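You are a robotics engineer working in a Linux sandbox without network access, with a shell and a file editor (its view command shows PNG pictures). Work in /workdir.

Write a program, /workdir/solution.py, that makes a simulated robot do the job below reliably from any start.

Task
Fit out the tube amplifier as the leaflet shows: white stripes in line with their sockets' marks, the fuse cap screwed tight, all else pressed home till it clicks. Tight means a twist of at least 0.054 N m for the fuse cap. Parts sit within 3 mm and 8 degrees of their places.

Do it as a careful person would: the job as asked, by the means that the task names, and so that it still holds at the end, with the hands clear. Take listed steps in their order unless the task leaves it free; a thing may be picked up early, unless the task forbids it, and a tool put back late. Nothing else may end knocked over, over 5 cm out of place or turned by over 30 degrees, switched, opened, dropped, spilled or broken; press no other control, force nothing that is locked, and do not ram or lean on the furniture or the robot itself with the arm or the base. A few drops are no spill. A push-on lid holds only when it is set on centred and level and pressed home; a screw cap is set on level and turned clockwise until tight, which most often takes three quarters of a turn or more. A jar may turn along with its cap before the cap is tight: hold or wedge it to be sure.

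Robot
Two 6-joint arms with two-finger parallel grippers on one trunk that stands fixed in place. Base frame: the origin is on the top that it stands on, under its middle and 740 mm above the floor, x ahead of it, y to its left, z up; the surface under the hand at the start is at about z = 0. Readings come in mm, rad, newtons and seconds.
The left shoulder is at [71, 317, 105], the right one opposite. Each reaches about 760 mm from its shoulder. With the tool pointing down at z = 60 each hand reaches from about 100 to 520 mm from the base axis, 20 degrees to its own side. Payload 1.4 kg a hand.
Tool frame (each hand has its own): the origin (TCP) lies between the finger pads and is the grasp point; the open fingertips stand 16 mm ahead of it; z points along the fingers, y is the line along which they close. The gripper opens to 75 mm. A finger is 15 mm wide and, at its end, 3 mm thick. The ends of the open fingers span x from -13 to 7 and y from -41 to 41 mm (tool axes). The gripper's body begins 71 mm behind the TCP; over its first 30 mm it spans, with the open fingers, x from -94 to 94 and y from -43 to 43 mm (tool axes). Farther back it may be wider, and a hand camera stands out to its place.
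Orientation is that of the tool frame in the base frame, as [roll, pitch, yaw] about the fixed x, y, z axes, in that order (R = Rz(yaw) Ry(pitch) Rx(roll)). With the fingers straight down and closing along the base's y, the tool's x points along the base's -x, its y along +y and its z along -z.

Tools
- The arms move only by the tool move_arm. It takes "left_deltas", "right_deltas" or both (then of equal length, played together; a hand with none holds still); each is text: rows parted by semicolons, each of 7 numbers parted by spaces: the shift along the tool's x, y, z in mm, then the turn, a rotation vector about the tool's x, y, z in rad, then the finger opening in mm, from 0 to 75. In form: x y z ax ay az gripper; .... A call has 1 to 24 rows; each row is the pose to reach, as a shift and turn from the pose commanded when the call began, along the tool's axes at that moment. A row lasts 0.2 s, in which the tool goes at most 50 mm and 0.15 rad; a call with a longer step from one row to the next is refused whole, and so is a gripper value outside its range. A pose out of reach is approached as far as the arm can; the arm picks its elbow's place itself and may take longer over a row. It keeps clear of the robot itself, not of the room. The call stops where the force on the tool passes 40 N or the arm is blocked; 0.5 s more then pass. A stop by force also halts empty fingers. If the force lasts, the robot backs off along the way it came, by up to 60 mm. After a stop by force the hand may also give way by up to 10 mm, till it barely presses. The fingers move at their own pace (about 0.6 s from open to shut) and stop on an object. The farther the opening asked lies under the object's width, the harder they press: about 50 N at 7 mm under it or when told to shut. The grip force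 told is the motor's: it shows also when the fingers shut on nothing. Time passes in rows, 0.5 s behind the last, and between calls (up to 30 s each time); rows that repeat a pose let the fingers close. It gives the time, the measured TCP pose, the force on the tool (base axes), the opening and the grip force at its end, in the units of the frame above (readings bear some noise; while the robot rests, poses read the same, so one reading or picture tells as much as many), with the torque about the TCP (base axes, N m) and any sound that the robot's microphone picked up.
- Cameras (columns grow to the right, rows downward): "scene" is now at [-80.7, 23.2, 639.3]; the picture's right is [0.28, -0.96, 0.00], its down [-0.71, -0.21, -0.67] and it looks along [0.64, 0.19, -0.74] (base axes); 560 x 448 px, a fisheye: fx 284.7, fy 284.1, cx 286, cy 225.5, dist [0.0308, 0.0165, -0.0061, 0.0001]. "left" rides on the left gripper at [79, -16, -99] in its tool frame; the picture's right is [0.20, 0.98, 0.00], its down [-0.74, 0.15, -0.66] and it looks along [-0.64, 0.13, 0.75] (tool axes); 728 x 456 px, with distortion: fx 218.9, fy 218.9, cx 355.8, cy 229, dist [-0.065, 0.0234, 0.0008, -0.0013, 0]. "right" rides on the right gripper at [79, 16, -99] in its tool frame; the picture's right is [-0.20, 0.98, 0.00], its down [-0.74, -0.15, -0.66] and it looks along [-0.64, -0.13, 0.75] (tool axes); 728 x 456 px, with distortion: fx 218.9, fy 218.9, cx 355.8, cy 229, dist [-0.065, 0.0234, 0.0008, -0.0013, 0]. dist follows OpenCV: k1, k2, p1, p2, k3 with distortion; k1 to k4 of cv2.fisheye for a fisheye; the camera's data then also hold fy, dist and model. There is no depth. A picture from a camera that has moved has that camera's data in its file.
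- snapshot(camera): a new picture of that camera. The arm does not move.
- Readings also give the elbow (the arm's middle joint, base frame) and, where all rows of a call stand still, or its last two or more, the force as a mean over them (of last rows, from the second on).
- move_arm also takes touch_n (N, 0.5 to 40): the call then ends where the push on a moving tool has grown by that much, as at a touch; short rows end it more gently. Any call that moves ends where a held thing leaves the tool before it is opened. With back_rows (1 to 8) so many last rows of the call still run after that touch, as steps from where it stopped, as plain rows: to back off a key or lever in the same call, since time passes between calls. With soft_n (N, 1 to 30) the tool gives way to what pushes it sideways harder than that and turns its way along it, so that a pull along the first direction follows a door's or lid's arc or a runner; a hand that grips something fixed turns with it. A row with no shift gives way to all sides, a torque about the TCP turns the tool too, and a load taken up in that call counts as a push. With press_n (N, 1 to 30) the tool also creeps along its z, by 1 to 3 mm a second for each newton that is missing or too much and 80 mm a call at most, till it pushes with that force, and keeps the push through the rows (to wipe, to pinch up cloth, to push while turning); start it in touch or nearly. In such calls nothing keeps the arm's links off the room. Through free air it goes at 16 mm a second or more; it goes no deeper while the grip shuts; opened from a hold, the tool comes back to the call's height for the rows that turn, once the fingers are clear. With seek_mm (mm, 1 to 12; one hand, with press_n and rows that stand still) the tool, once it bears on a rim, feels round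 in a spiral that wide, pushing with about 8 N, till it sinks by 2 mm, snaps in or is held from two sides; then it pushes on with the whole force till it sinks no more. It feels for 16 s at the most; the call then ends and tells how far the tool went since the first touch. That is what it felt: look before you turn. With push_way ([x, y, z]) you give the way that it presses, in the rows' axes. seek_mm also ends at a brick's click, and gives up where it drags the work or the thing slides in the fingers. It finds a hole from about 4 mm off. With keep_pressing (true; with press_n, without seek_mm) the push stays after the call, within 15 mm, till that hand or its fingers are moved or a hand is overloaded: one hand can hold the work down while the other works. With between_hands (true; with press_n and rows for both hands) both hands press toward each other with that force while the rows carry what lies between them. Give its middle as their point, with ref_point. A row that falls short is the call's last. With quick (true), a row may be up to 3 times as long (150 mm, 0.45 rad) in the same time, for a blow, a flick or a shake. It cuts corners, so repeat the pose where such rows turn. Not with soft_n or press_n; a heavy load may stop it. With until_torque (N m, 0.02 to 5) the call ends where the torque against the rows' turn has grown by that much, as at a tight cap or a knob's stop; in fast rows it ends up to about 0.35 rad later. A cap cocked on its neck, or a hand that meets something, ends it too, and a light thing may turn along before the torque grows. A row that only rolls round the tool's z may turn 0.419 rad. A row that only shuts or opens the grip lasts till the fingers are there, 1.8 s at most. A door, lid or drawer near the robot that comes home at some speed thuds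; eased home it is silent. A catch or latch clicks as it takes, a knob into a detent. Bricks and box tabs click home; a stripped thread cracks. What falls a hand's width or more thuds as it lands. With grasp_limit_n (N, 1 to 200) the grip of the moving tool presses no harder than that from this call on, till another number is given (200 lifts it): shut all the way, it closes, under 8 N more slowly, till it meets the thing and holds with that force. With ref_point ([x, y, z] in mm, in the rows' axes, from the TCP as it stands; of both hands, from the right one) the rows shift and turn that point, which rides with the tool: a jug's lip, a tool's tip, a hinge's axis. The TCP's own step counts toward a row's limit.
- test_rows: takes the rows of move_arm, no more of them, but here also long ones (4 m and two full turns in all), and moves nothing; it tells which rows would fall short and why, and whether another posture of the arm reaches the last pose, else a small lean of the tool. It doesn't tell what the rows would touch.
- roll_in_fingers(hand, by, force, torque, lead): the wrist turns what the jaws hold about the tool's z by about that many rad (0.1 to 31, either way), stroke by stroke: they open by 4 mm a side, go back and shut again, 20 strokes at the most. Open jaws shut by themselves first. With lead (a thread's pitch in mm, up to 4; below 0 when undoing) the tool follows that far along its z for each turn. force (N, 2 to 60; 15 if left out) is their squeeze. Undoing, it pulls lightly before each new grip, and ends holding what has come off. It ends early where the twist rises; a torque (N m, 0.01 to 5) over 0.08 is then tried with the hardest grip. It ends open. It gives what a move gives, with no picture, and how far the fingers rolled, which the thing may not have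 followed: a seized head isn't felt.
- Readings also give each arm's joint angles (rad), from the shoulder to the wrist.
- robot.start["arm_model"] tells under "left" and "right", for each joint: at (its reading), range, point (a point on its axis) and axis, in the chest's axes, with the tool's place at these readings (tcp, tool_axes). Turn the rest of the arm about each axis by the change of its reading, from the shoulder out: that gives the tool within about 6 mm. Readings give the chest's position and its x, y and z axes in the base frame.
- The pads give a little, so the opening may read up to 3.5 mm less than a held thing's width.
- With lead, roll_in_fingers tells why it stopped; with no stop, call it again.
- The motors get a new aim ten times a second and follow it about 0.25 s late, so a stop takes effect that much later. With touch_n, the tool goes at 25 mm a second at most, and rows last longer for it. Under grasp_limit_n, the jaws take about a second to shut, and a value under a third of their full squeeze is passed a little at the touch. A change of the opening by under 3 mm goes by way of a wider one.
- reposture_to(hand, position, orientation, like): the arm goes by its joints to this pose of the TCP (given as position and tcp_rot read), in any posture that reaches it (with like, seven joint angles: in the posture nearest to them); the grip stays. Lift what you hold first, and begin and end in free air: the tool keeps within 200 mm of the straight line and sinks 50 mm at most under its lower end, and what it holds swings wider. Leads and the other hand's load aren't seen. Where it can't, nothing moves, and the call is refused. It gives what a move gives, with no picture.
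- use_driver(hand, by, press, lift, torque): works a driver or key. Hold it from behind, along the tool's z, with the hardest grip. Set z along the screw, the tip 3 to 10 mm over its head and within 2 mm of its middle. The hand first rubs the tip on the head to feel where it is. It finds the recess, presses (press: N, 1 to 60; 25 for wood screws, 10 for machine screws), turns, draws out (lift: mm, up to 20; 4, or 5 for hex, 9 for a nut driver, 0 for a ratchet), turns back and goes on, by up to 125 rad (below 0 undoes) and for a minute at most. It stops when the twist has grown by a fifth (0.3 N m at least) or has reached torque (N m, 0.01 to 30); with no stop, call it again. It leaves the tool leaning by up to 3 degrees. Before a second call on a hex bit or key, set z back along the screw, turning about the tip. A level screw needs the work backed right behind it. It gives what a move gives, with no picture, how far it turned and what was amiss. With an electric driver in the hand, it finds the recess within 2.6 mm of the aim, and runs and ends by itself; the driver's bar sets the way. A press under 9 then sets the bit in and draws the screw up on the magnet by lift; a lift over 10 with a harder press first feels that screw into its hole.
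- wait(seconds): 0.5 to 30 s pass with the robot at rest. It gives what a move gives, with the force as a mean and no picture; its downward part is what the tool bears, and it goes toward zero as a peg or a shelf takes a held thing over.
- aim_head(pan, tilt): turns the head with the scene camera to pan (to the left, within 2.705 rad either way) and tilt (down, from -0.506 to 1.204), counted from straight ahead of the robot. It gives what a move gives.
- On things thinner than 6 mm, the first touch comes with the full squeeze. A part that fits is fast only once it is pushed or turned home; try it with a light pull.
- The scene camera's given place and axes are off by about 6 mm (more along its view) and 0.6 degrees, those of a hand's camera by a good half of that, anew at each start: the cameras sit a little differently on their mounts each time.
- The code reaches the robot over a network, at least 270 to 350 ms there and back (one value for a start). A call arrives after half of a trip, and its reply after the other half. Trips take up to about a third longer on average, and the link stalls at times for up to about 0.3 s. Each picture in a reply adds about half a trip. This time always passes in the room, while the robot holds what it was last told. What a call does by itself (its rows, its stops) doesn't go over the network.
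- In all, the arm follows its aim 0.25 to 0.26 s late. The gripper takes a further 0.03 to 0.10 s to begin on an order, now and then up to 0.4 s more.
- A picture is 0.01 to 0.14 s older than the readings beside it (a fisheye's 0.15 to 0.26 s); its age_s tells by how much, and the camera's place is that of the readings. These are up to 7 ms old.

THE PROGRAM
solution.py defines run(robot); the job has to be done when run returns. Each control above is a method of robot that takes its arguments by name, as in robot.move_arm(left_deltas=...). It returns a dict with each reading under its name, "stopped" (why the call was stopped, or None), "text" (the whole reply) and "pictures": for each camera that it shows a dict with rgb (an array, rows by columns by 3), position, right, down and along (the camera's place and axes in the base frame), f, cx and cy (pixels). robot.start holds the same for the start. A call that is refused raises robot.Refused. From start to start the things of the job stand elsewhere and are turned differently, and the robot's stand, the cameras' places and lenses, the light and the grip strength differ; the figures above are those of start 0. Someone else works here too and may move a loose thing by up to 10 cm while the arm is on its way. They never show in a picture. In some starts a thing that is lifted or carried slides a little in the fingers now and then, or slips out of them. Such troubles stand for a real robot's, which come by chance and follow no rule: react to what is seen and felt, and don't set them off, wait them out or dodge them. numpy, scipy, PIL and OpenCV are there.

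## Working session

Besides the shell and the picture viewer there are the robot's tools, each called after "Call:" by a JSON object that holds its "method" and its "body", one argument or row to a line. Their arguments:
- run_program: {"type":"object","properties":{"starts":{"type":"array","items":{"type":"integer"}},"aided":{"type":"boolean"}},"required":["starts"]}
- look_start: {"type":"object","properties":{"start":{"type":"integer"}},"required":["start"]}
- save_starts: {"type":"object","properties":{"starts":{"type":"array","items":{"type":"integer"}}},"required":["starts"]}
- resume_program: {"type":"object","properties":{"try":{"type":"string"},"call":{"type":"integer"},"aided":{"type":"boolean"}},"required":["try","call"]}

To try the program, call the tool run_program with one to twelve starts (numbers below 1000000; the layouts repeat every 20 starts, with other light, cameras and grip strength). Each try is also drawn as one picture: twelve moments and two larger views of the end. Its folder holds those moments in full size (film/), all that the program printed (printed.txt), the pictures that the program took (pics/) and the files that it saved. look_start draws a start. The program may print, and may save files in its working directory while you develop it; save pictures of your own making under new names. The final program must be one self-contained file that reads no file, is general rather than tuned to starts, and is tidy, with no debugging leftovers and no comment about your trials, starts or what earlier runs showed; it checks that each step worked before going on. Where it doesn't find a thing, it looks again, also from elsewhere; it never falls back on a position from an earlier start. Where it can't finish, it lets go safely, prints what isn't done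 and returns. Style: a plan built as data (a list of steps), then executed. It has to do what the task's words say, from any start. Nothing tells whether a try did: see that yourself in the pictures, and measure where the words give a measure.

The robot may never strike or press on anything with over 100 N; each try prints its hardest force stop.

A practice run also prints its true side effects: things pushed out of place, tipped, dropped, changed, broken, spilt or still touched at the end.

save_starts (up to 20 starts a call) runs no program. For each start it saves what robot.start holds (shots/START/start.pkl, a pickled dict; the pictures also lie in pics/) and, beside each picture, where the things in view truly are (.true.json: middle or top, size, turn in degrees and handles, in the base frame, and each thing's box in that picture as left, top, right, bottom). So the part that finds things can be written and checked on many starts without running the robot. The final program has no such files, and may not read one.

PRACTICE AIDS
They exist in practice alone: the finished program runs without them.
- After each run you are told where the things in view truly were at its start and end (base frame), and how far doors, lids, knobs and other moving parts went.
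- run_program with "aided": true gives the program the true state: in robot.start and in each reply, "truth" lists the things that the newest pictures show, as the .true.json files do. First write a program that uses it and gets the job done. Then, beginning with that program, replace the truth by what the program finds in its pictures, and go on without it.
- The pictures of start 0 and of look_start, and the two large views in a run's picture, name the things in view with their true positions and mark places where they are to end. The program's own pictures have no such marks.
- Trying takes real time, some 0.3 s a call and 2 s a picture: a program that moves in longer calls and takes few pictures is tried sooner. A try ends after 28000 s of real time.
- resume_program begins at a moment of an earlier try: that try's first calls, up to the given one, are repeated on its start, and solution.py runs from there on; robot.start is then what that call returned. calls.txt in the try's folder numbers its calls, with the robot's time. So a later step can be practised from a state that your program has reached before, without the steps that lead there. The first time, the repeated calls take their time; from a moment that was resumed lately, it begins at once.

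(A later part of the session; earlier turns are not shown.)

```bash
cd /workdir; ls; wc -l src/* dev/*; cat src/a_geometry.py src/b_vision.py
```

```text
__pycache__
dev
pics
runs
shots
solution.py
src
start0
v
  196 src/a_geometry.py
  199 src/b_vision.py
  174 src/c_kit.py
  160 src/d_arm.py
  118 src/e_cell.py
   36 dev/ba.py
   33 dev/ba1.py
    9 dev/ba2.py
   44 dev/ba3.py
   26 dev/ba4.py
   76 dev/base.py
   35 dev/debug.py
   11 dev/e1.py
   30 dev/e2.py
   37 dev/e3.py
   15 dev/e4.py
   93 dev/exp.py
   49 dev/fing.py
   24 dev/geo.py
   21 dev/kfit.py
   28 dev/kin.py
    3 dev/mk.sh
   14 dev/mont.py
    9 dev/rect.py
   32 dev/tools.py
 1472 total
import cv2
import numpy as np
from scipy.spatial.transform import Rotation

cv2.setNumThreads(1)
UP = np.array([0., 0., 1.])


# ---------------------------------------------------------------- poses (4 x 4, mm)

def turn(vector):
    return cv2.Rodrigues(np.asarray(vector, float))[0]


def turn_vector(matrix):
    return Rotation.from_matrix(matrix[:3, :3]).as_rotvec()


def pose(place=(0, 0, 0), axes=None):
    result = np.eye(4)
    result[:3, 3] = place
    if axes is not None:
        result[:3, :3] = axes
    return result


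def flat_pose(x, y, z=0., yaw=0.):
    return pose((x, y, z), turn((0, 0, yaw)))


def inverse(T):
    return pose(-T[:3, :3].T @ T[:3, 3], T[:3, :3].T)


def apply(T, points):
    return np.asarray(points, float) @ T[:3, :3].T + T[:3, 3]


def nudge(step):
    """The pose for a small step: a shift (mm) and a turn (rad)."""
    return pose(step[:3], turn(step[3:]))


def step_of(T):
    return np.r_[T[:3, 3], turn_vector(T)]


def yaw_of(T):
    return np.arctan2(T[1, 0] - T[0, 1], T[0, 0] + T[1, 1])


def tilt_of(T):
    return np.arccos(np.clip(T[2, 2], -1, 1))


def wrap(angle):
    return (angle + np.pi) % (2 * np.pi) - np.pi


def unit(v):
    return v / (np.linalg.norm(v, axis=-1, keepdims=True) + 1e-12)


def spread(mm, degrees):
    """Standard deviations of a step, from numbers or triples."""
    return np.r_[np.broadcast_to(mm, 3), np.radians(np.broadcast_to(degrees, 3))]


# ---------------------------------------------------------------- solids

class Round:
    """A body of revolution about an upright axis.

    profile: (radius, height) from bottom to top; rings: circles that show as edges;
    ridges: circles that show as thin bright lines; clear: it hides nothing (glass).
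    """

    def __init__(self, profile, rings=(), ridges=(), at=(0, 0), clear=False, sides=True):
        self.profile = np.array(profile, float)
        self.circles = [(r, z, 0) for r, z in rings] + [(r, z, 1) for r, z in ridges]
        self.at = np.array([at[0], at[1], 0.])
        self.clear, self.sides = clear, sides

    def edges(self, eye, gap):
        """Points, tangents and kinds of the edges seen from eye."""
        eye = eye - self.at
        out = []
        for r, z, kind in self.circles:
            a = np.linspace(0, 2 * np.pi, max(10, int(6.3 * round(r) / gap)), endpoint=False)
            c, s = np.cos(a), np.sin(a)
            out.append(np.c_[r * c, r * s, z + 0 * a, -s, c, 0 * a, kind + 0 * a])
        far, towards = np.hypot(eye[0], eye[1]) + 1e-9, np.arctan2(eye[1], eye[0])
        for (r0, z0), (r1, z1) in zip(self.profile, self.profile[1:] if self.sides else []):
            count = int(round(np.hypot(r1 - r0, z1 - z0)) / gap)
            if z1 - z0 < .5 or count == 0:
                continue
            slope = (r1 - r0) / (z1 - z0)
            cosine = (r0 + slope * (eye[2] - z0)) / far
            if abs(cosine) > .97:
                continue
            t = (np.arange(count) + .5) / count
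            for side in (-1, 1):
                a = towards + side * np.arccos(cosine)
                r, c, s = r0 + t * (r1 - r0), np.cos(a), np.sin(a)
                way = np.tile(unit(np.array([slope * c, slope * s, 1])), (count, 1))
                out.append(np.c_[r * c, r * s, z0 + t * (z1 - z0), way, 0 * t])
        out = np.vstack(out) if out else np.zeros((0, 7))
        out[:, :3] += self.at
        return out

    def hides(self, eye, points, margin):
        """Which points lie behind this solid, made larger by margin."""
        eye, d = eye - self.at, eye - points
        p = points - self.at
        hidden = np.zeros(len(p), bool)
        dz = np.where(np.abs(d[:, 2]) < 1e-6, 1e-6, d[:, 2])
        for (r0, z0), (r1, z1) in zip(self.profile, self.profile[1:]):
            if z1 - z0 < .5:
                continue
            k = (r1 - r0) / (z1 - z0)
            ta, tb = (z0 - margin - p[:, 2]) / dz, (z1 + margin - p[:, 2]) / dz
            lo, hi = np.maximum(np.minimum(ta, tb), 0), np.minimum(np.maximum(ta, tb), 1)
            r = r0 + margin + k * (p[:, 2] - z0)
            a = d[:, 0] ** 2 + d[:, 1] ** 2 - (k * dz) ** 2
            b = p[:, 0] * d[:, 0] + p[:, 1] * d[:, 1] - r * k * dz
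            c = p[:, 0] ** 2 + p[:, 1] ** 2 - r ** 2
            for t in (lo, hi, np.clip(-b / np.where(a > 1e-9, a, 1e-9), lo, hi)):
                hidden |= (lo < hi) & (a * t * t + 2 * b * t + c < 0)
        return hidden

    def distance(self, points):
        """How far points lie outside the cylinder that holds this solid."""
        p = points - self.at
        side = np.hypot(p[..., 0], p[..., 1]) - self.profile[:, 0].max()
        ends = np.maximum(self.profile[0, 1] - p[..., 2], p[..., 2] - self.profile[-1, 1])
        return np.hypot(np.maximum(side, 0), np.maximum(ends, 0)) + np.minimum(np.maximum(side, ends), 0)


class Block:
    """An upright box; shows names the edges to use: t(op), b(ottom), u(pright)."""

    clear = False

    def __init__(self, xs, ys, zs, shows='tu'):
        self.lo, self.hi = np.array([xs, ys, zs], float).T
        self.shows = shows

    def edges(self, eye, gap):
        out, ends = [np.zeros((0, 7))], (self.lo, self.hi)
        for axis in range(3):
            i, j = [k for k in range(3) if k != axis]
            count = int(round(self.hi[axis] - self.lo[axis]) / (1.5 * gap))
            for a in (0, 1):
                for b in (0, 1):
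                    if count and ('u' if axis == 2 else 'bt'[b]) in self.shows:
                        rows = np.zeros((count, 7))
                        t = (np.arange(count) + .5) / count
                        rows[:, axis] = self.lo[axis] + t * (self.hi[axis] - self.lo[axis])
                        rows[:, i], rows[:, j], rows[:, 3 + axis] = ends[a][i], ends[b][j], 1
                        out.append(rows)
        return np.vstack(out)

    def hides(self, eye, points, margin):
        d = eye - points
        d = np.where(np.abs(d) < 1e-6, 1e-6, d)
        ta, tb = (self.lo - margin - points) / d, (self.hi + margin - points) / d
        return np.maximum(np.minimum(ta, tb).max(1), 0) < np.minimum(np.maximum(ta, tb).min(1), 1)

    def distance(self, points):
        d = np.maximum(self.lo - points, points - self.hi)
        return np.linalg.norm(np.maximum(d, 0), axis=-1) + np.minimum(d.max(-1), 0)


def seen_edges(shown, blockers, eye, gap=2.):
    """The edges of the shown (pose, solids) pairs that neither they nor the blockers hide.

    Returns rows of point, tangent, kind and the index of the pair.
    """
    rows = []
    for index, (T, solids) in enumerate(shown):
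        local_eye = apply(inverse(T), eye)
        e = np.vstack([s.edges(local_eye, gap) for s in solids])
        rows.append(np.c_[apply(T, e[:, :3]), e[:, 3:6] @ T[:3, :3].T, e[:, 6], np.full(len(e), index)])
    rows = np.vstack(rows)
    for pairs, margin in ((shown, -.25), (blockers, 1.5)):
        for T, solids in pairs:
            back = inverse(T)
            local_eye, points = apply(back, eye), apply(back, rows[:, :3])
            hidden = np.zeros(len(rows), bool)
            for s in solids:
                if margin > 0 or not s.clear:
                    hidden |= s.hides(local_eye, points, margin)
            rows = rows[~hidden]
    return rows


# ---------------------------------------------------------------- pictures

class Picture:
    """A picture with its lens; all points are in the camera's frame."""

    WAYS = 8

    def __init__(self, data):
        self.rgb = data['rgb']
        self.height, self.width = self.rgb.shape[:2]
        self.focal = np.array([data['f'], data.get('fy', data['f'])])
        self.centre = np.array([data['cx'], data['cy']])
        self.dist = np.array(data['dist'], float)
        self.fisheye = data['model'] == 'fisheye'
        u, _, vt = np.linalg.svd(np.array([data['right'], data['down'], data['along']]).T)
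        self.told = pose(data['position'], u @ vt)
        self.smooth = cv2.GaussianBlur(self.rgb.astype(np.float32), (0, 0), .7)
        self.covered = np.zeros((self.height, self.width), np.uint8)
        self.edge_distances = None

    def project(self, points):
        xy = points[..., :2] / np.maximum(points[..., 2:], 1.)
        k, r2 = self.dist, np.minimum((xy ** 2).sum(-1, keepdims=True), 400 if self.fisheye else 6)
        if self.fisheye:
            r = np.sqrt(r2) + 1e-9
            t = np.arctan(r)
            bent = xy * t * (1 + k[0] * t ** 2 + k[1] * t ** 4 + k[2] * t ** 6 + k[3] * t ** 8) / r
        else:
            skew = k[[3, 2]]
            bent = xy * (1 + k[0] * r2 + k[1] * r2 ** 2 + k[4] * r2 ** 3 + 2 * xy @ skew[:, None]) + r2 * skew
        return bent * self.focal + self.centre

    def rays(self, pixels):
        matrix = np.array([[self.focal[0], 0, self.centre[0]], [0, self.focal[1], self.centre[1]], [0, 0, 1]])
        pixels = np.asarray(pixels, float).reshape(-1, 1, 2)
        if self.fisheye:
            xy = cv2.fisheye.undistortPoints(pixels, matrix, self.dist)
        else:
            xy = cv2.undistortPointsIter(pixels, matrix, self.dist, None, None, (3, 40, 1e-9))
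        return unit(np.c_[xy.reshape(-1, 2), np.ones(len(xy))])

    def cover(self, points, margin):
        """Marks the hull of these points as hidden."""
        t = np.linspace(0, 1, 5)[:, None, None, None]
        between = (points[:, None] * t + points[None] * (1 - t)).reshape(-1, 3)
        hull = cv2.convexHull(self.project(between).round().astype(np.int32))
        cv2.fillConvexPoly(self.covered, hull, 1)
        cv2.polylines(self.covered, [hull], True, 1, 2 * margin + 1)

    def open_at(self, pixels, border=5):
        u, v = np.rint(pixels).astype(int).T
        inside = (u >= border) & (u < self.width - border) & (v >= border) & (v < self.height - border)
        return inside & (self.covered[v.clip(0, self.height - 1), u.clip(0, self.width - 1)] == 0)

    def colours(self, pixels):
        pixels = np.asarray(pixels, np.float32)
        grid = pixels.reshape(-1, pixels.shape[-2], 2)
        found = cv2.remap(self.smooth, grid[..., 0], grid[..., 1], cv2.INTER_CUBIC, borderMode=cv2.BORDER_REPLICATE)
        return found.reshape(pixels.shape[:-1] + (3,))

    def nearness(self, sigma):
        """For each edge direction, a map that is high near such an edge and about nought in clutter."""
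        if self.edge_distances is None:
            gx, gy = (cv2.Sobel(self.smooth, cv2.CV_32F, a, 1 - a) for a in (1, 0))
            best = np.argmax(gx ** 2 + gy ** 2, axis=2)[..., None]
            gx, gy = (np.take_along_axis(g, best, 2)[..., 0] for g in (gx, gy))
            edge = cv2.Canny(gx.astype(np.int16), gy.astype(np.int16), 18, 36, L2gradient=True) > 0
            way = np.arctan2(gy, gx) * self.WAYS / np.pi
            self.edge_distances = []
            for k in range(self.WAYS):
                alike = np.abs((way - k + self.WAYS / 2) % self.WAYS - self.WAYS / 2) < .9
                self.edge_distances.append(cv2.distanceTransform(np.uint8(~(edge & alike)), cv2.DIST_L2, 3))
        maps = []
        for distance in self.edge_distances:
            near = np.exp(-.5 * (distance / sigma) ** 2)
            near -= .7 * cv2.blur(near, (int(8 * sigma) + 13,) * 2)
            near[self.covered > 0] = .1
            near[[0, -1]], near[:, [0, -1]] = .1, .1
            maps.append(near)
        return np.array(maps)

    def peaks(self, pixels, normals, kinds, reach):
        """Offsets and strengths of the three best edges (or bright lines) across each point."""
        s = np.arange(-reach - 1.5, reach + 1.6, .5)
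        along = normals[:, ::-1] * (1, -1)
        line = pixels[:, None] + s[None, :, None] * normals[:, None]
        colour = sum(self.colours(line + t * along[:, None]) for t in (-1, 0, 1)) / 3
        slope = np.linalg.norm(colour[:, 3:-1] - colour[:, 1:-3], axis=2)
        ridge = np.maximum((2 * colour[:, 2:-2] - colour[:, 4:] - colour[:, :-4]).sum(2), 0)
        value = np.where(kinds[:, None] > 0, ridge, slope)
        left, mid, right = value[:, :-2], value[:, 1:-1], value[:, 2:]
        offsets = s[3:-3] + .25 * (left - right) / np.minimum(left - 2 * mid + right, -1e-6)
        strength = np.where((mid >= left) & (mid > right), mid, 0)
        order = np.argsort(-strength, axis=1)[:, :3]
        strength = np.take_along_axis(strength, order, 1)
        return np.where(strength > 0, np.take_along_axis(offsets, order, 1), 99.), strength


class Outline:
    """Edges of a model in a picture; the model's pose in the camera is view."""

    def __init__(self, picture, view, rows, masked=True):
        self.picture, self.view = picture, view
        points = apply(view, rows[:, :3])
        keep = points[:, 2] > 25
        if masked:
            keep &= picture.open_at(picture.project(points))
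        self.rows = rows[keep]
        self.place(view)

    def place(self, view):
        """Works out pixels, normals, and how the pixels move with a step of the model."""
        self.view, project, p = view, self.picture.project, self.rows[:, :3]
        self.pixels = project(apply(view, p))
        slopes = np.stack([project(apply(view, p + .1 * e)) - self.pixels for e in np.eye(3)], 2) / .1
        self.normals = unit(np.einsum('nij,nj->ni', slopes, self.rows[:, 3:6]))[:, ::-1] * (1, -1)
        self.moves = np.concatenate([slopes, np.cross(p[:, None], slopes)], 2)

    def scores(self, steps, maps, most=400):
        """How well the edges lie on the picture's after each of these steps."""
        pick = np.unique(np.linspace(0, len(self.rows) - 1, min(most, len(self.rows))).astype(int))
        ways = np.rint(np.arctan2(self.normals[pick, 1], self.normals[pick, 0]) * len(maps) / np.pi)
        at = self.pixels[pick].ravel() + steps @ self.moves[pick].reshape(-1, 6).T
        u = np.rint(at[:, 0::2]).astype(int).clip(0, maps.shape[2] - 1)
        v = np.rint(at[:, 1::2]).astype(int).clip(0, maps.shape[1] - 1)
        return maps[ways.astype(int) % len(maps), v, u].mean(1)

    def match(self, reach):
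        """Finds the picture's edges near the model's; returns them as offsets along the normals."""
        offsets, strength = self.picture.peaks(self.pixels, self.normals, self.rows[:, 6], reach)
        trust = strength ** 2 / (strength ** 2 + 7. ** 2) * (strength / (strength[:, :1] + 1e-6))
        return offsets, trust


def weigh(offsets, trust, sigma):
    """Chooses each point's likeliest edge: its offset and its weight."""
    weight = trust * np.exp(-.5 * (offsets / sigma) ** 2)
    best = np.argmax(weight, axis=1)[:, None]
    return np.take_along_axis(offsets, best, 1)[:, 0], np.take_along_axis(weight, best, 1)[:, 0]


def search(picture, view, edges_at, root, sigmas=(6., 3.5, 2.), count=2500):
    """Looks for the best pose among view @ nudge(root @ z), z standard normal."""
    rng = np.random.default_rng(0)
    outline = Outline(picture, view, edges_at(view))
    if len(outline.rows) < 12:
        return view
    z = rng.standard_normal((2 * count, root.shape[1]))
    z[0] = 0
    moves = (outline.moves @ root).reshape(-1, root.shape[1])
    shape = np.linalg.inv(np.linalg.cholesky(2 * moves.T @ moves / len(moves) + 4 * np.eye(root.shape[1])))
    for sigma in sigmas:
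        maps = picture.nearness(sigma)
        for jitter in (1.2, .6, .3):
            value = outline.scores(z @ root.T, maps) - .002 * (z ** 2).sum(1)
            best = z[np.argsort(-value)[:count // 40]]
            z = np.repeat(best, 20, axis=0)
            z = np.vstack([best, z + jitter * sigma * rng.standard_normal(z.shape) @ shape])
    return view @ nudge(root @ best[0])


class Fit:
    """A model's pose in the camera, refined from start, with prior view @ nudge(root @ z) for z standard normal."""

    NOISE = 1.

    def __init__(self, picture, view, edges_at, root, start=None, sigmas=(2.5, 1.5, 1., .7), masked=True):
        self.view = view if start is None else start
        self.support, self.count, self.root = 0., 0, root
        z = np.linalg.lstsq(root, step_of(inverse(view) @ self.view), rcond=None)[0]
        outline = None
        for stage, sigma in enumerate(sigmas):
            if outline is None or stage == len(sigmas) - 2:
                outline = Outline(picture, self.view, edges_at(self.view), masked)
            if len(outline.rows) < 6:
                return
            outline.place(self.view)
            offsets, trust = outline.match(2 * sigma + 1.5)
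            slopes = np.einsum('ni,nij->nj', outline.normals, outline.moves) @ root / self.NOISE
            change = np.zeros(len(z))
            for _ in range(5):
                moved = slopes @ change * self.NOISE
                offset, weight = weigh(offsets - moved[:, None], trust, sigma)
                normal = slopes.T @ (slopes * weight[:, None]) + np.eye(len(z))
                change = np.linalg.solve(normal, slopes.T @ (weight * (offset + moved)) / self.NOISE - z)
            z = z + change
            self.view = self.view @ nudge(root @ change)
        self.root = root @ np.linalg.cholesky(np.linalg.inv(normal))
        self.outline, self.weight, self.offset = outline, weight, offset
        self.support, self.count, self.surprise = weight.mean(), len(weight), np.linalg.norm(z)


def carried(T, root):
    """Re-expresses steps taken in frame T as steps of the frame that T is given in."""
    R, p = T[:3, :3], T[:3, 3]
    turns = R @ root[3:]
    return np.vstack([R @ root[:3] + np.cross(p, turns.T).T, turns])
```

```bash
cd /workdir; cat src/c_kit.py src/d_arm.py
```

```text
# ---------------------------------------------------------------- the kit (x to the back, y to the left)

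def cap_of(radius, base, rise, pieces=4):
    """The profile of a rounded top."""
    return [(radius * np.cos(a), base + rise * np.sin(a)) for a in np.linspace(0, np.pi / 2, pieces + 1)[1:]]


DECK = 46.
BOARD = 8.
FUSE_HOLDER, PILOT = (-60, 110.2), (-60.2, 45)
SHAFTS = [(-60, -20), (-60, -80)]
SMALL_SOCKETS = [(-9, 115.2), (-9, 63.1), (-9, 11)]
OCTAL_SOCKETS = [(54, 30), (54, -30), (-3, -45), (-11, -108)]

CHASSIS = [
    Block((-83.7, 83.7), (-138.8, 138.8), (0, DECK), 't'),
    Block((41.3, 67.3), (73.7, 133.3), (DECK, 107.6), 'tub'), Block((31, 77), (79, 128), (DECK, 103), ''),
    Block((41.2, 67.1), (-133, -79.4), (DECK, 94.8), 'tub'), Block((31, 77), (-128, -85), (DECK, 90), ''),
    Round([(7.8, DECK), (7.8, 65.9)], [(7.8, DECK), (7.8, 65.9), (4.65, 65.9)], at=FUSE_HOLDER),
    Round([(8.75, DECK), (8.75, 55.6)], [(8.75, DECK), (8.75, 55.6), (5.6, 55.6)], at=PILOT),
    *[Round([(2.85, 49), (2.85, 61.3)], [(2.85, 61.3)], at=at) for at in SHAFTS],
    *[Round([(12.5, DECK), (12.5, 59.6)], [(12.5, DECK)], [(11.8, 59.6)], at=at) for at in SMALL_SOCKETS],
    *[Round([(16.3, DECK), (16.3, 57.1)], [(16.3, DECK), (16.3, 57.1), (5.8, 57.1)], at=at) for at in OCTAL_SOCKETS]]
LEFT_TRAY = [
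    Block((-49.6, 249.5), (-119.5, 119.5), (0, BOARD), 't'), Block((-48.1, -33.9), (-42.7, 42.7), (7.9, 8.1), 't'),
    Block((54.8, 85.2), (-85.2, 85.2), (BOARD, 16), 't'), Block((-13.1, 13.1), (-43.1, -16.9), (BOARD, 15.8), 't'),
    Block((-11.6, 11.6), (78.4, 101.6), (BOARD, 19.8), 't')]
RIGHT_TRAY = [
    Block((-64.6, 234.5), (-119.5, 119.5), (0, BOARD), 't'), Block((-63.1, -48.9), (-42.7, 42.7), (7.9, 8.1), 't'),
    Block((66.5, 103.2), (-103, 103), (BOARD, 21.8), 't')]


class Kind:
    """A kind of part; its frame has the origin at its foot and, if it has one, the white stripe towards -x."""

    def __init__(self, solids, width, grip_at, **more):
        self.solids, self.width, self.grip_at = solids, width, grip_at
        self.height = max(s.profile[-1, 1] for s in solids)
        self.__dict__.update(more)


def octal_base(top):
    return [Round([(4, 0), (4, 12)], sides=False), Round([(15.6, 12), (15.6, top)], [(15.6, 12), (15.6, top)])]


FUSE = Kind([Round([(3.15, 0), (3.15, 32)], [(3.15, 0), (3.15, 32)])], 6.3, 28)
BULB = Kind([Round([(4.6, 0), (4.6, 13)], [(4.6, 0), (4.6, 13)]),
             Round([(5.5, 15), (5.5, 22.5)] + cap_of(5.5, 22.5, 5.5, 2), clear=True)], 11, 21)
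DOME = Kind([Round([(11.7, 0), (11.7, 8.2)], [(11.7, 0)]),
             Round([(11.1, 8.2), (11.1, 28)] + cap_of(11.1, 28, 10), [(11.1, 8.2)])], 22.2, 20)
CAP = Kind([Round([(11.05, 0), (11.05, 16), (11.3, 16), (11.3, 22)], [(11.05, 0), (11.3, 22)])], 22.5, 14)
KNOB = Kind([Round([(12.9, 0), (12.9, 12), (13.4, 12), (13.4, 18), (9.7, 20.3)],
                   [(12.9, 0), (13.4, 18), (7.7, 20.3)])], 26.5, 13)
SMALL_TUBE = Kind([Round([(6, 0), (6, 7)], sides=False),
                   Round([(10.3, 7), (10.3, 42)] + cap_of(10.3, 42, 10) + [(1, 55)])], 20.8, 30)
SHIELD = Kind([Round([(14.6, 0), (14.6, 60.2)], [(14.6, 0), (14.6, 60.2), (4.6, 60.2)])], 29.2, 42)
RECTIFIER = Kind(octal_base(33.8) + [Round([(15, 35), (15, 76)] + cap_of(15, 76, 11), sides=False)], 30, 60)
CAPACITOR = Kind(octal_base(32.5) + [Round([(17.3, 32.5), (17.3, 85.3)], [(17.3, 32.5), (17.3, 85.3)])], 34.6, 62)
OUTPUT_TUBE = Kind(octal_base(34) + [Round([(15, 35), (19.5, 60), (19.5, 75), (14, 90), (12, 102), (3, 108)],
                                           sides=False)], 39, 66)


class Station:
    """The chassis or a tray, standing level on the table."""

    def __init__(self, name, solids):
        self.name, self.solids, self.pose = name, solids, np.eye(4)


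class Part:
    """A loose part: its pose is given in its station's frame, its seat in the chassis's."""

    def __init__(self, name, kind, station, place, seat, yaw=0.):
        self.name, self.kind, self.station = name, kind, station
        self.pose, self.seat = flat_pose(*place, np.radians(yaw)), flat_pose(*seat)

    def in_base(self):
        return self.station.pose @ self.pose


class Bench:
    """What stands on the table, as far as it is known."""

    def __init__(self):
        self.chassis = Station('chassis', CHASSIS)
        self.left_tray, self.right_tray = Station('left tray', LEFT_TRAY), Station('right tray', RIGHT_TRAY)
        self.stations = [self.chassis, self.left_tray, self.right_tray]
        left, right = self.left_tray, self.right_tray
        parts = [
            Part('bulb', BULB, left, (0, -30, BOARD), (*PILOT, 46)),
            Part('fuse', FUSE, left, (0, 90, BOARD), (*FUSE_HOLDER, 48)),
            Part('dome', DOME, left, (0, -90, BOARD), (*PILOT, 46)),
            Part('fuse cap', CAP, left, (0, 30, BOARD), (*FUSE_HOLDER, 58)),
            Part('knob 1', KNOB, right, (0, 40, BOARD), (*SHAFTS[0], 50)),
            Part('knob 2', KNOB, right, (0, -40, BOARD), (*SHAFTS[1], 50)),
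            Part('rectifier', RECTIFIER, right, (85, 85, 10), (*OCTAL_SOCKETS[0], 45), 35),
            Part('capacitor', CAPACITOR, right, (85, 25, 10), (*OCTAL_SOCKETS[1], 45), -50),
            Part('output tube 1', OUTPUT_TUBE, right, (85, -30, 10), (*OCTAL_SOCKETS[2], 45), -25),
            Part('output tube 2', OUTPUT_TUBE, right, (85, -85, 10), (*OCTAL_SOCKETS[3], 45), 60)]
        for k, (y, socket) in enumerate(zip((-70, 0, 70), SMALL_SOCKETS[::-1])):
            parts.append(Part(f'small tube {k + 1}', SMALL_TUBE, left, (70, y, 10), (*socket, 46)))
            parts.append(Part(f'shield {k + 1}', SHIELD, left, (140, y, BOARD), (*socket, 46)))
        self.parts = {part.name: part for part in parts}

    def parts_at(self, station, but=()):
        return [(p.pose, p.kind.solids) for p in self.parts.values() if p.station is station and p not in but]

    def obstacles(self, but=()):
        found = [(s.pose, s.solids) for s in self.stations]
        return found + [(p.in_base(), p.kind.solids) for p in self.parts.values() if p.station and p not in but]


# ---------------------------------------------------------------- the gripper (tool frame)

# One finger's corners and the edges that its own camera sees; y counts from its inner face.
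FINGER = np.array([(6.5, 0, 17), (-7, 0, 16), (6.5, 2.5, 17), (-7, 2.5, 16), (6.6, 7.5, -12), (-30, 7.5, -12),
                   (7, 1, -52), (7, 25, -52), (-64, 25, -52), (7, 25, -70), (7, 1, -70), (-80, 2, -70), (-80, 25, -70)])
FINGER_EDGES = [((6.54, 2.82, 14.4), (6.61, 7.23, -10.35)), ((6.62, 8.13, -13.35), (6.79, 21.35, -45.34)),
                ((-8.23, -.08, 12.24), (-39.95, 1.5, -23.57)), ((3.5, .16, 16.09), (-5.44, -.12, 14.34))]
PALM = np.array([(x, y, z) for x in (8, -94) for y in (-48, 48) for z in (-66, -100)], float)


def fingers(opening):
    return [(FINGER + (0, opening / 2, 0)) * (1, side, 1) for side in (1, -1)]


def finger_edges(opening):
    rows = []
    for side in (1, -1):
        for ends in FINGER_EDGES:
            a, b = (np.array(ends) + (0, opening / 2, 0)) * (1, side, 1)
            t = np.linspace(0, 1, int(np.linalg.norm(b - a) / 1.2))[:, None]
            rows.append(np.c_[a + t * (b - a), 0 * t + unit(b - a), 0 * t, 0 * t])
    return np.vstack(rows)


def hand_balls(opening, camera):
    """Balls (centre, radius) that fill the fingers, the palm, the wrist and the camera."""
    finger = []
    for z in np.arange(14, -66, -6.):
        back, thick = np.interp(-z, (-16, 70), (-7, -80)), np.interp(-z, (-17, 12, 52), (2.5, 7.5, 25))
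        r = max(thick / 2, 2.)
        count = max(2, int((6.5 - back) / (2 * r + 3)) + 1)
        finger += [(x, opening / 2 + r, z, r) for x in np.linspace(6.5 - r, back + r, count)]
    body = [(x, y, -84, 18) for x in (-9, -32, -55, -78) for y in (-32, -11, 11, 32)]
    wrist = [(-44, 0, -125, 36), (-44, 0, -165, 40), (-90, 0, -165, 36)]
    stalk = [(*(camera * (1 - t) + t * np.array([-20, 0, -120])), 9) for t in np.linspace(.2, .9, 5)]
    finger = np.array(finger)
    return np.vstack([finger, finger * (1, -1, 1, 1), body, wrist, stalk, (*camera, 21)])


def part_balls(kind):
    """Balls that fill a part."""
    r = max(s.profile[:, 0].max() for s in kind.solids)
    return np.array([(0, 0, z, r) for z in np.linspace(.6 * r, kind.height - .6 * r, int(kind.height / r) + 1)])


def clearance(tools, balls, obstacles):
    """For each tool pose, the least gap between the balls and the table or an obstacle."""
    centres = balls[:, :3] @ tools[:, :3, :3].transpose(0, 2, 1) + tools[:, None, :3, 3]
    gaps = centres[..., 2] - balls[:, 3]
    radii = np.broadcast_to(balls[:, 3], gaps.shape)
    low = gaps < 200
    points, radii, least = centres[low], radii[low], gaps[low]
    for T, solids in obstacles:
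        local = apply(inverse(T), points)
        near = np.flatnonzero(np.hypot(local[:, 0], local[:, 1]) < (320 if len(solids) > 2 and
                                                                   isinstance(solids[0], Block) else 110))
        for s in solids:
            least[near] = np.minimum(least[near], s.distance(local[near]) - radii[near])
    gaps[low] = least
    return gaps.min(1)


# ---------------------------------------------------------------- the arms

JOINTS = [0, 1, 3, 4, 5, 6]


def leaning(place, heading, lean):
    """A tool pose: the fingers point down and, by lean, towards heading; they close level."""
    return pose(place, turn((0, 0, heading)) @ turn((0, -lean, 0)) @ np.diag([-1., 1., -1.]))


def between(a, b, count):
    """count poses from a (left out) to b, on a straight line."""
    way = turn_vector(a[:3, :3].T @ b[:3, :3])
    return [pose(a[:3, 3] + t * (b[:3, 3] - a[:3, 3]), a[:3, :3] @ turn(t * way))
            for t in np.arange(1, count + 1) / count]


class Kinematics:
    """An arm's geometry; joint angles and poses come in stacks."""

    def __init__(self, model, chest):
        self.at, self.limits = np.array(model['at'])[JOINTS], np.array(model['range'])[JOINTS]
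        self.points, self.axes = np.array(model['point'])[JOINTS] + chest, unit(np.array(model['axis'])[JOINTS])
        u, _, vt = np.linalg.svd(np.array(model['tool_axes']).T)
        self.tool = pose(np.array(model['tcp']) + chest, u @ vt)
        self.base = self.points[0]

    def forward(self, q):
        """Tool poses and Jacobians (base frame)."""
        q = np.atleast_2d(q)
        T = np.tile(np.eye(4), (len(q), 1, 1))
        axes, points = [], []
        for axis, point, angle in zip(self.axes, self.points, (q - self.at).T):
            axes.append(T[:, :3, :3] @ axis)
            points.append(T[:, :3, :3] @ point + T[:, :3, 3])
            link = np.tile(np.eye(4), (len(q), 1, 1))
            link[:, :3, :3] = Rotation.from_rotvec(angle[:, None] * axis).as_matrix()
            link[:, :3, 3] = point - link[:, :3, :3] @ point
            T = T @ link
        T = T @ self.tool
        axes, points = np.stack(axes, 1), np.stack(points, 1)
        return T, np.concatenate([np.cross(axes, T[:, None, :3, 3] - points), axes], 2).transpose(0, 2, 1)

    def bearing(self, place):
        return np.arctan2(place[..., 1] - self.base[1], place[..., 0] - self.base[0])

    def solve(self, tools):
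        """Joint angles for these poses, and how far they stay from the joints' ends (below 0: out of reach)."""
        tools = np.array(tools).reshape(-1, 4, 4)
        q = np.tile([0, .3, 1.5, .9, 1.57, 0], (len(tools), 1))
        q[:, 0] = self.bearing(tools[:, :3, 3]) * self.axes[0, 2]
        for _ in range(25):
            T, J = self.forward(q)
            twist = Rotation.from_matrix(tools[:, :3, :3] @ T[:, :3, :3].transpose(0, 2, 1)).as_rotvec()
            miss = np.c_[tools[:, :3, 3] - T[:, :3, 3], 200 * twist]
            if np.abs(miss).max() < .005:
                break
            J[:, 3:] *= 200
            Jt = J.transpose(0, 2, 1)
            step = np.linalg.solve(Jt @ J + 30 * np.eye(6), Jt @ miss[..., None])[..., 0]
            q = q + step / np.maximum(1, np.abs(step).max(1, keepdims=True) / .5)
        room = np.minimum(q - self.limits[:, 0], self.limits[:, 1] - q)
        room[:, 2] -= .25
        return q, np.where(np.abs(miss).max(1) < .5, room.min(1), -1.)


class Trouble(Exception):
    """A step did not work."""


class Arm:
    """One arm. 'Read' poses are the motors'; true poses add the joints' offsets and a local correction."""

    def __init__(self, robot, name):
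        self.robot, self.name = robot, name
        self.kin = Kinematics(robot.start['arm_model'][name], np.array(robot.start['chest position']))
        self.offsets, self.local = np.zeros(6), np.eye(4)
        self.held, self.hold = None, None
        self.note(robot.start)
        self.aim, self.opening = self.read.copy(), 75.
        self.mount = inverse(self.read) @ Picture(robot.start['pictures'][name]).told

    def note(self, reply):
        self.reply = reply
        axes = Rotation.from_euler('xyz', reply[self.name + '_tcp_rot']).as_matrix()
        self.read = pose(reply[self.name + '_position'], axes)
        self.joints = np.array(reply[self.name + '_joint angles'])[JOINTS]
        self.width = reply[self.name + '_grip_width']
        self.force = np.array(reply.get(self.name + '_mean force', reply[self.name + '_ft_force']))

    def modelled(self):
        """The tool's pose by the joint offsets alone."""
        T = self.kin.forward([self.joints, self.joints + self.offsets])[0]
        return T[1] @ inverse(T[0]) @ self.read

    @property
    def tool(self):
        return self.modelled() @ self.local

    def joints_for(self, tools):
        """The joint readings at which the tool truly has these poses, and the room left to the joints' ends."""
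        q, room = self.kin.solve(np.array(tools).reshape(-1, 4, 4) @ inverse(self.local))
        q = q - self.offsets
        ends = np.minimum(q - self.kin.limits[:, 0], self.kin.limits[:, 1] - q)
        ends[:, 2] -= .25
        return q, np.where(room > -.5, ends.min(1), -1.)

    def reading_for(self, tool):
        model_gap = inverse(self.kin.forward(self.joints)[0][0]) @ self.read
        T = self.kin.forward(self.joints_for(tool)[0])[0][0]
        return T @ model_gap if np.abs(step_of(model_gap)[:3]).max() > 1.5 else T

    def play(self, aims, openings=None, **options):
        """Sends the tool through these read poses, a row each; tells whether it went through them all."""
        openings = np.broadcast_to(self.opening if openings is None else openings, len(aims))
        for first in range(0, len(aims), 24):
            chunk = list(zip(aims, openings))[first:first + 24]
            rows = [(*step_of(inverse(self.aim) @ T), opening) for T, opening in chunk]
            text = '; '.join('%.3f %.3f %.3f %.5f %.5f %.5f %.2f' % row for row in rows)
            self.note(self.robot.move_arm(**{self.name + '_deltas': text}, **options))
            self.aim, self.opening = chunk[-1]
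            short = any('out of reach' in key for key in self.reply)
            if self.reply['stopped'] or short or 'press_n' in options:
                self.aim = self.read.copy()
            if self.reply['stopped'] or short:
                return False
        return True

    def line(self, aim, pace=40., rests=1):
        """The rows of a straight move to a read pose, pace mm each at most."""
        way = step_of(inverse(self.aim) @ aim)
        count = int(max(np.linalg.norm(way[:3]) / pace, np.linalg.norm(way[3:]) / .12)) + 1
        return between(self.aim, aim, count) + [aim] * rests

    def picture(self, tag=''):
        picture = Picture(self.robot.snapshot(camera=self.name)['pictures'][self.name])
        for points in fingers(self.width) + [PALM]:
            picture.cover(apply(inverse(self.mount), points), 2)
        return picture

    def calibrate_mount(self):
        """Finds where the camera sits on the gripper, from the open fingers' edges."""
        picture = self.picture()
        picture.covered[:] = 0
        view, root, edges = inverse(self.mount), np.diag(spread(4., .25)), finger_edges(self.width)
        fit = Fit(picture, view, lambda _: edges, root, search(picture, view, lambda _: edges, root, (4., 2.5, 1.5)))
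        if fit.support > .6:
            self.mount = inverse(fit.view)
        return fit.support > .6

    def balls(self, opening=None):
        """Balls that fill the hand and what it holds."""
        balls = hand_balls(self.opening if opening is None else opening, self.mount[:3, 3])
        if self.held:
            load = part_balls(self.held.kind)
            balls = np.vstack([hand_balls(self.held.kind.width, self.mount[:3, 3]),
                               np.c_[apply(self.hold, load[:, :3]), load[:, 3]]])
        return balls
```

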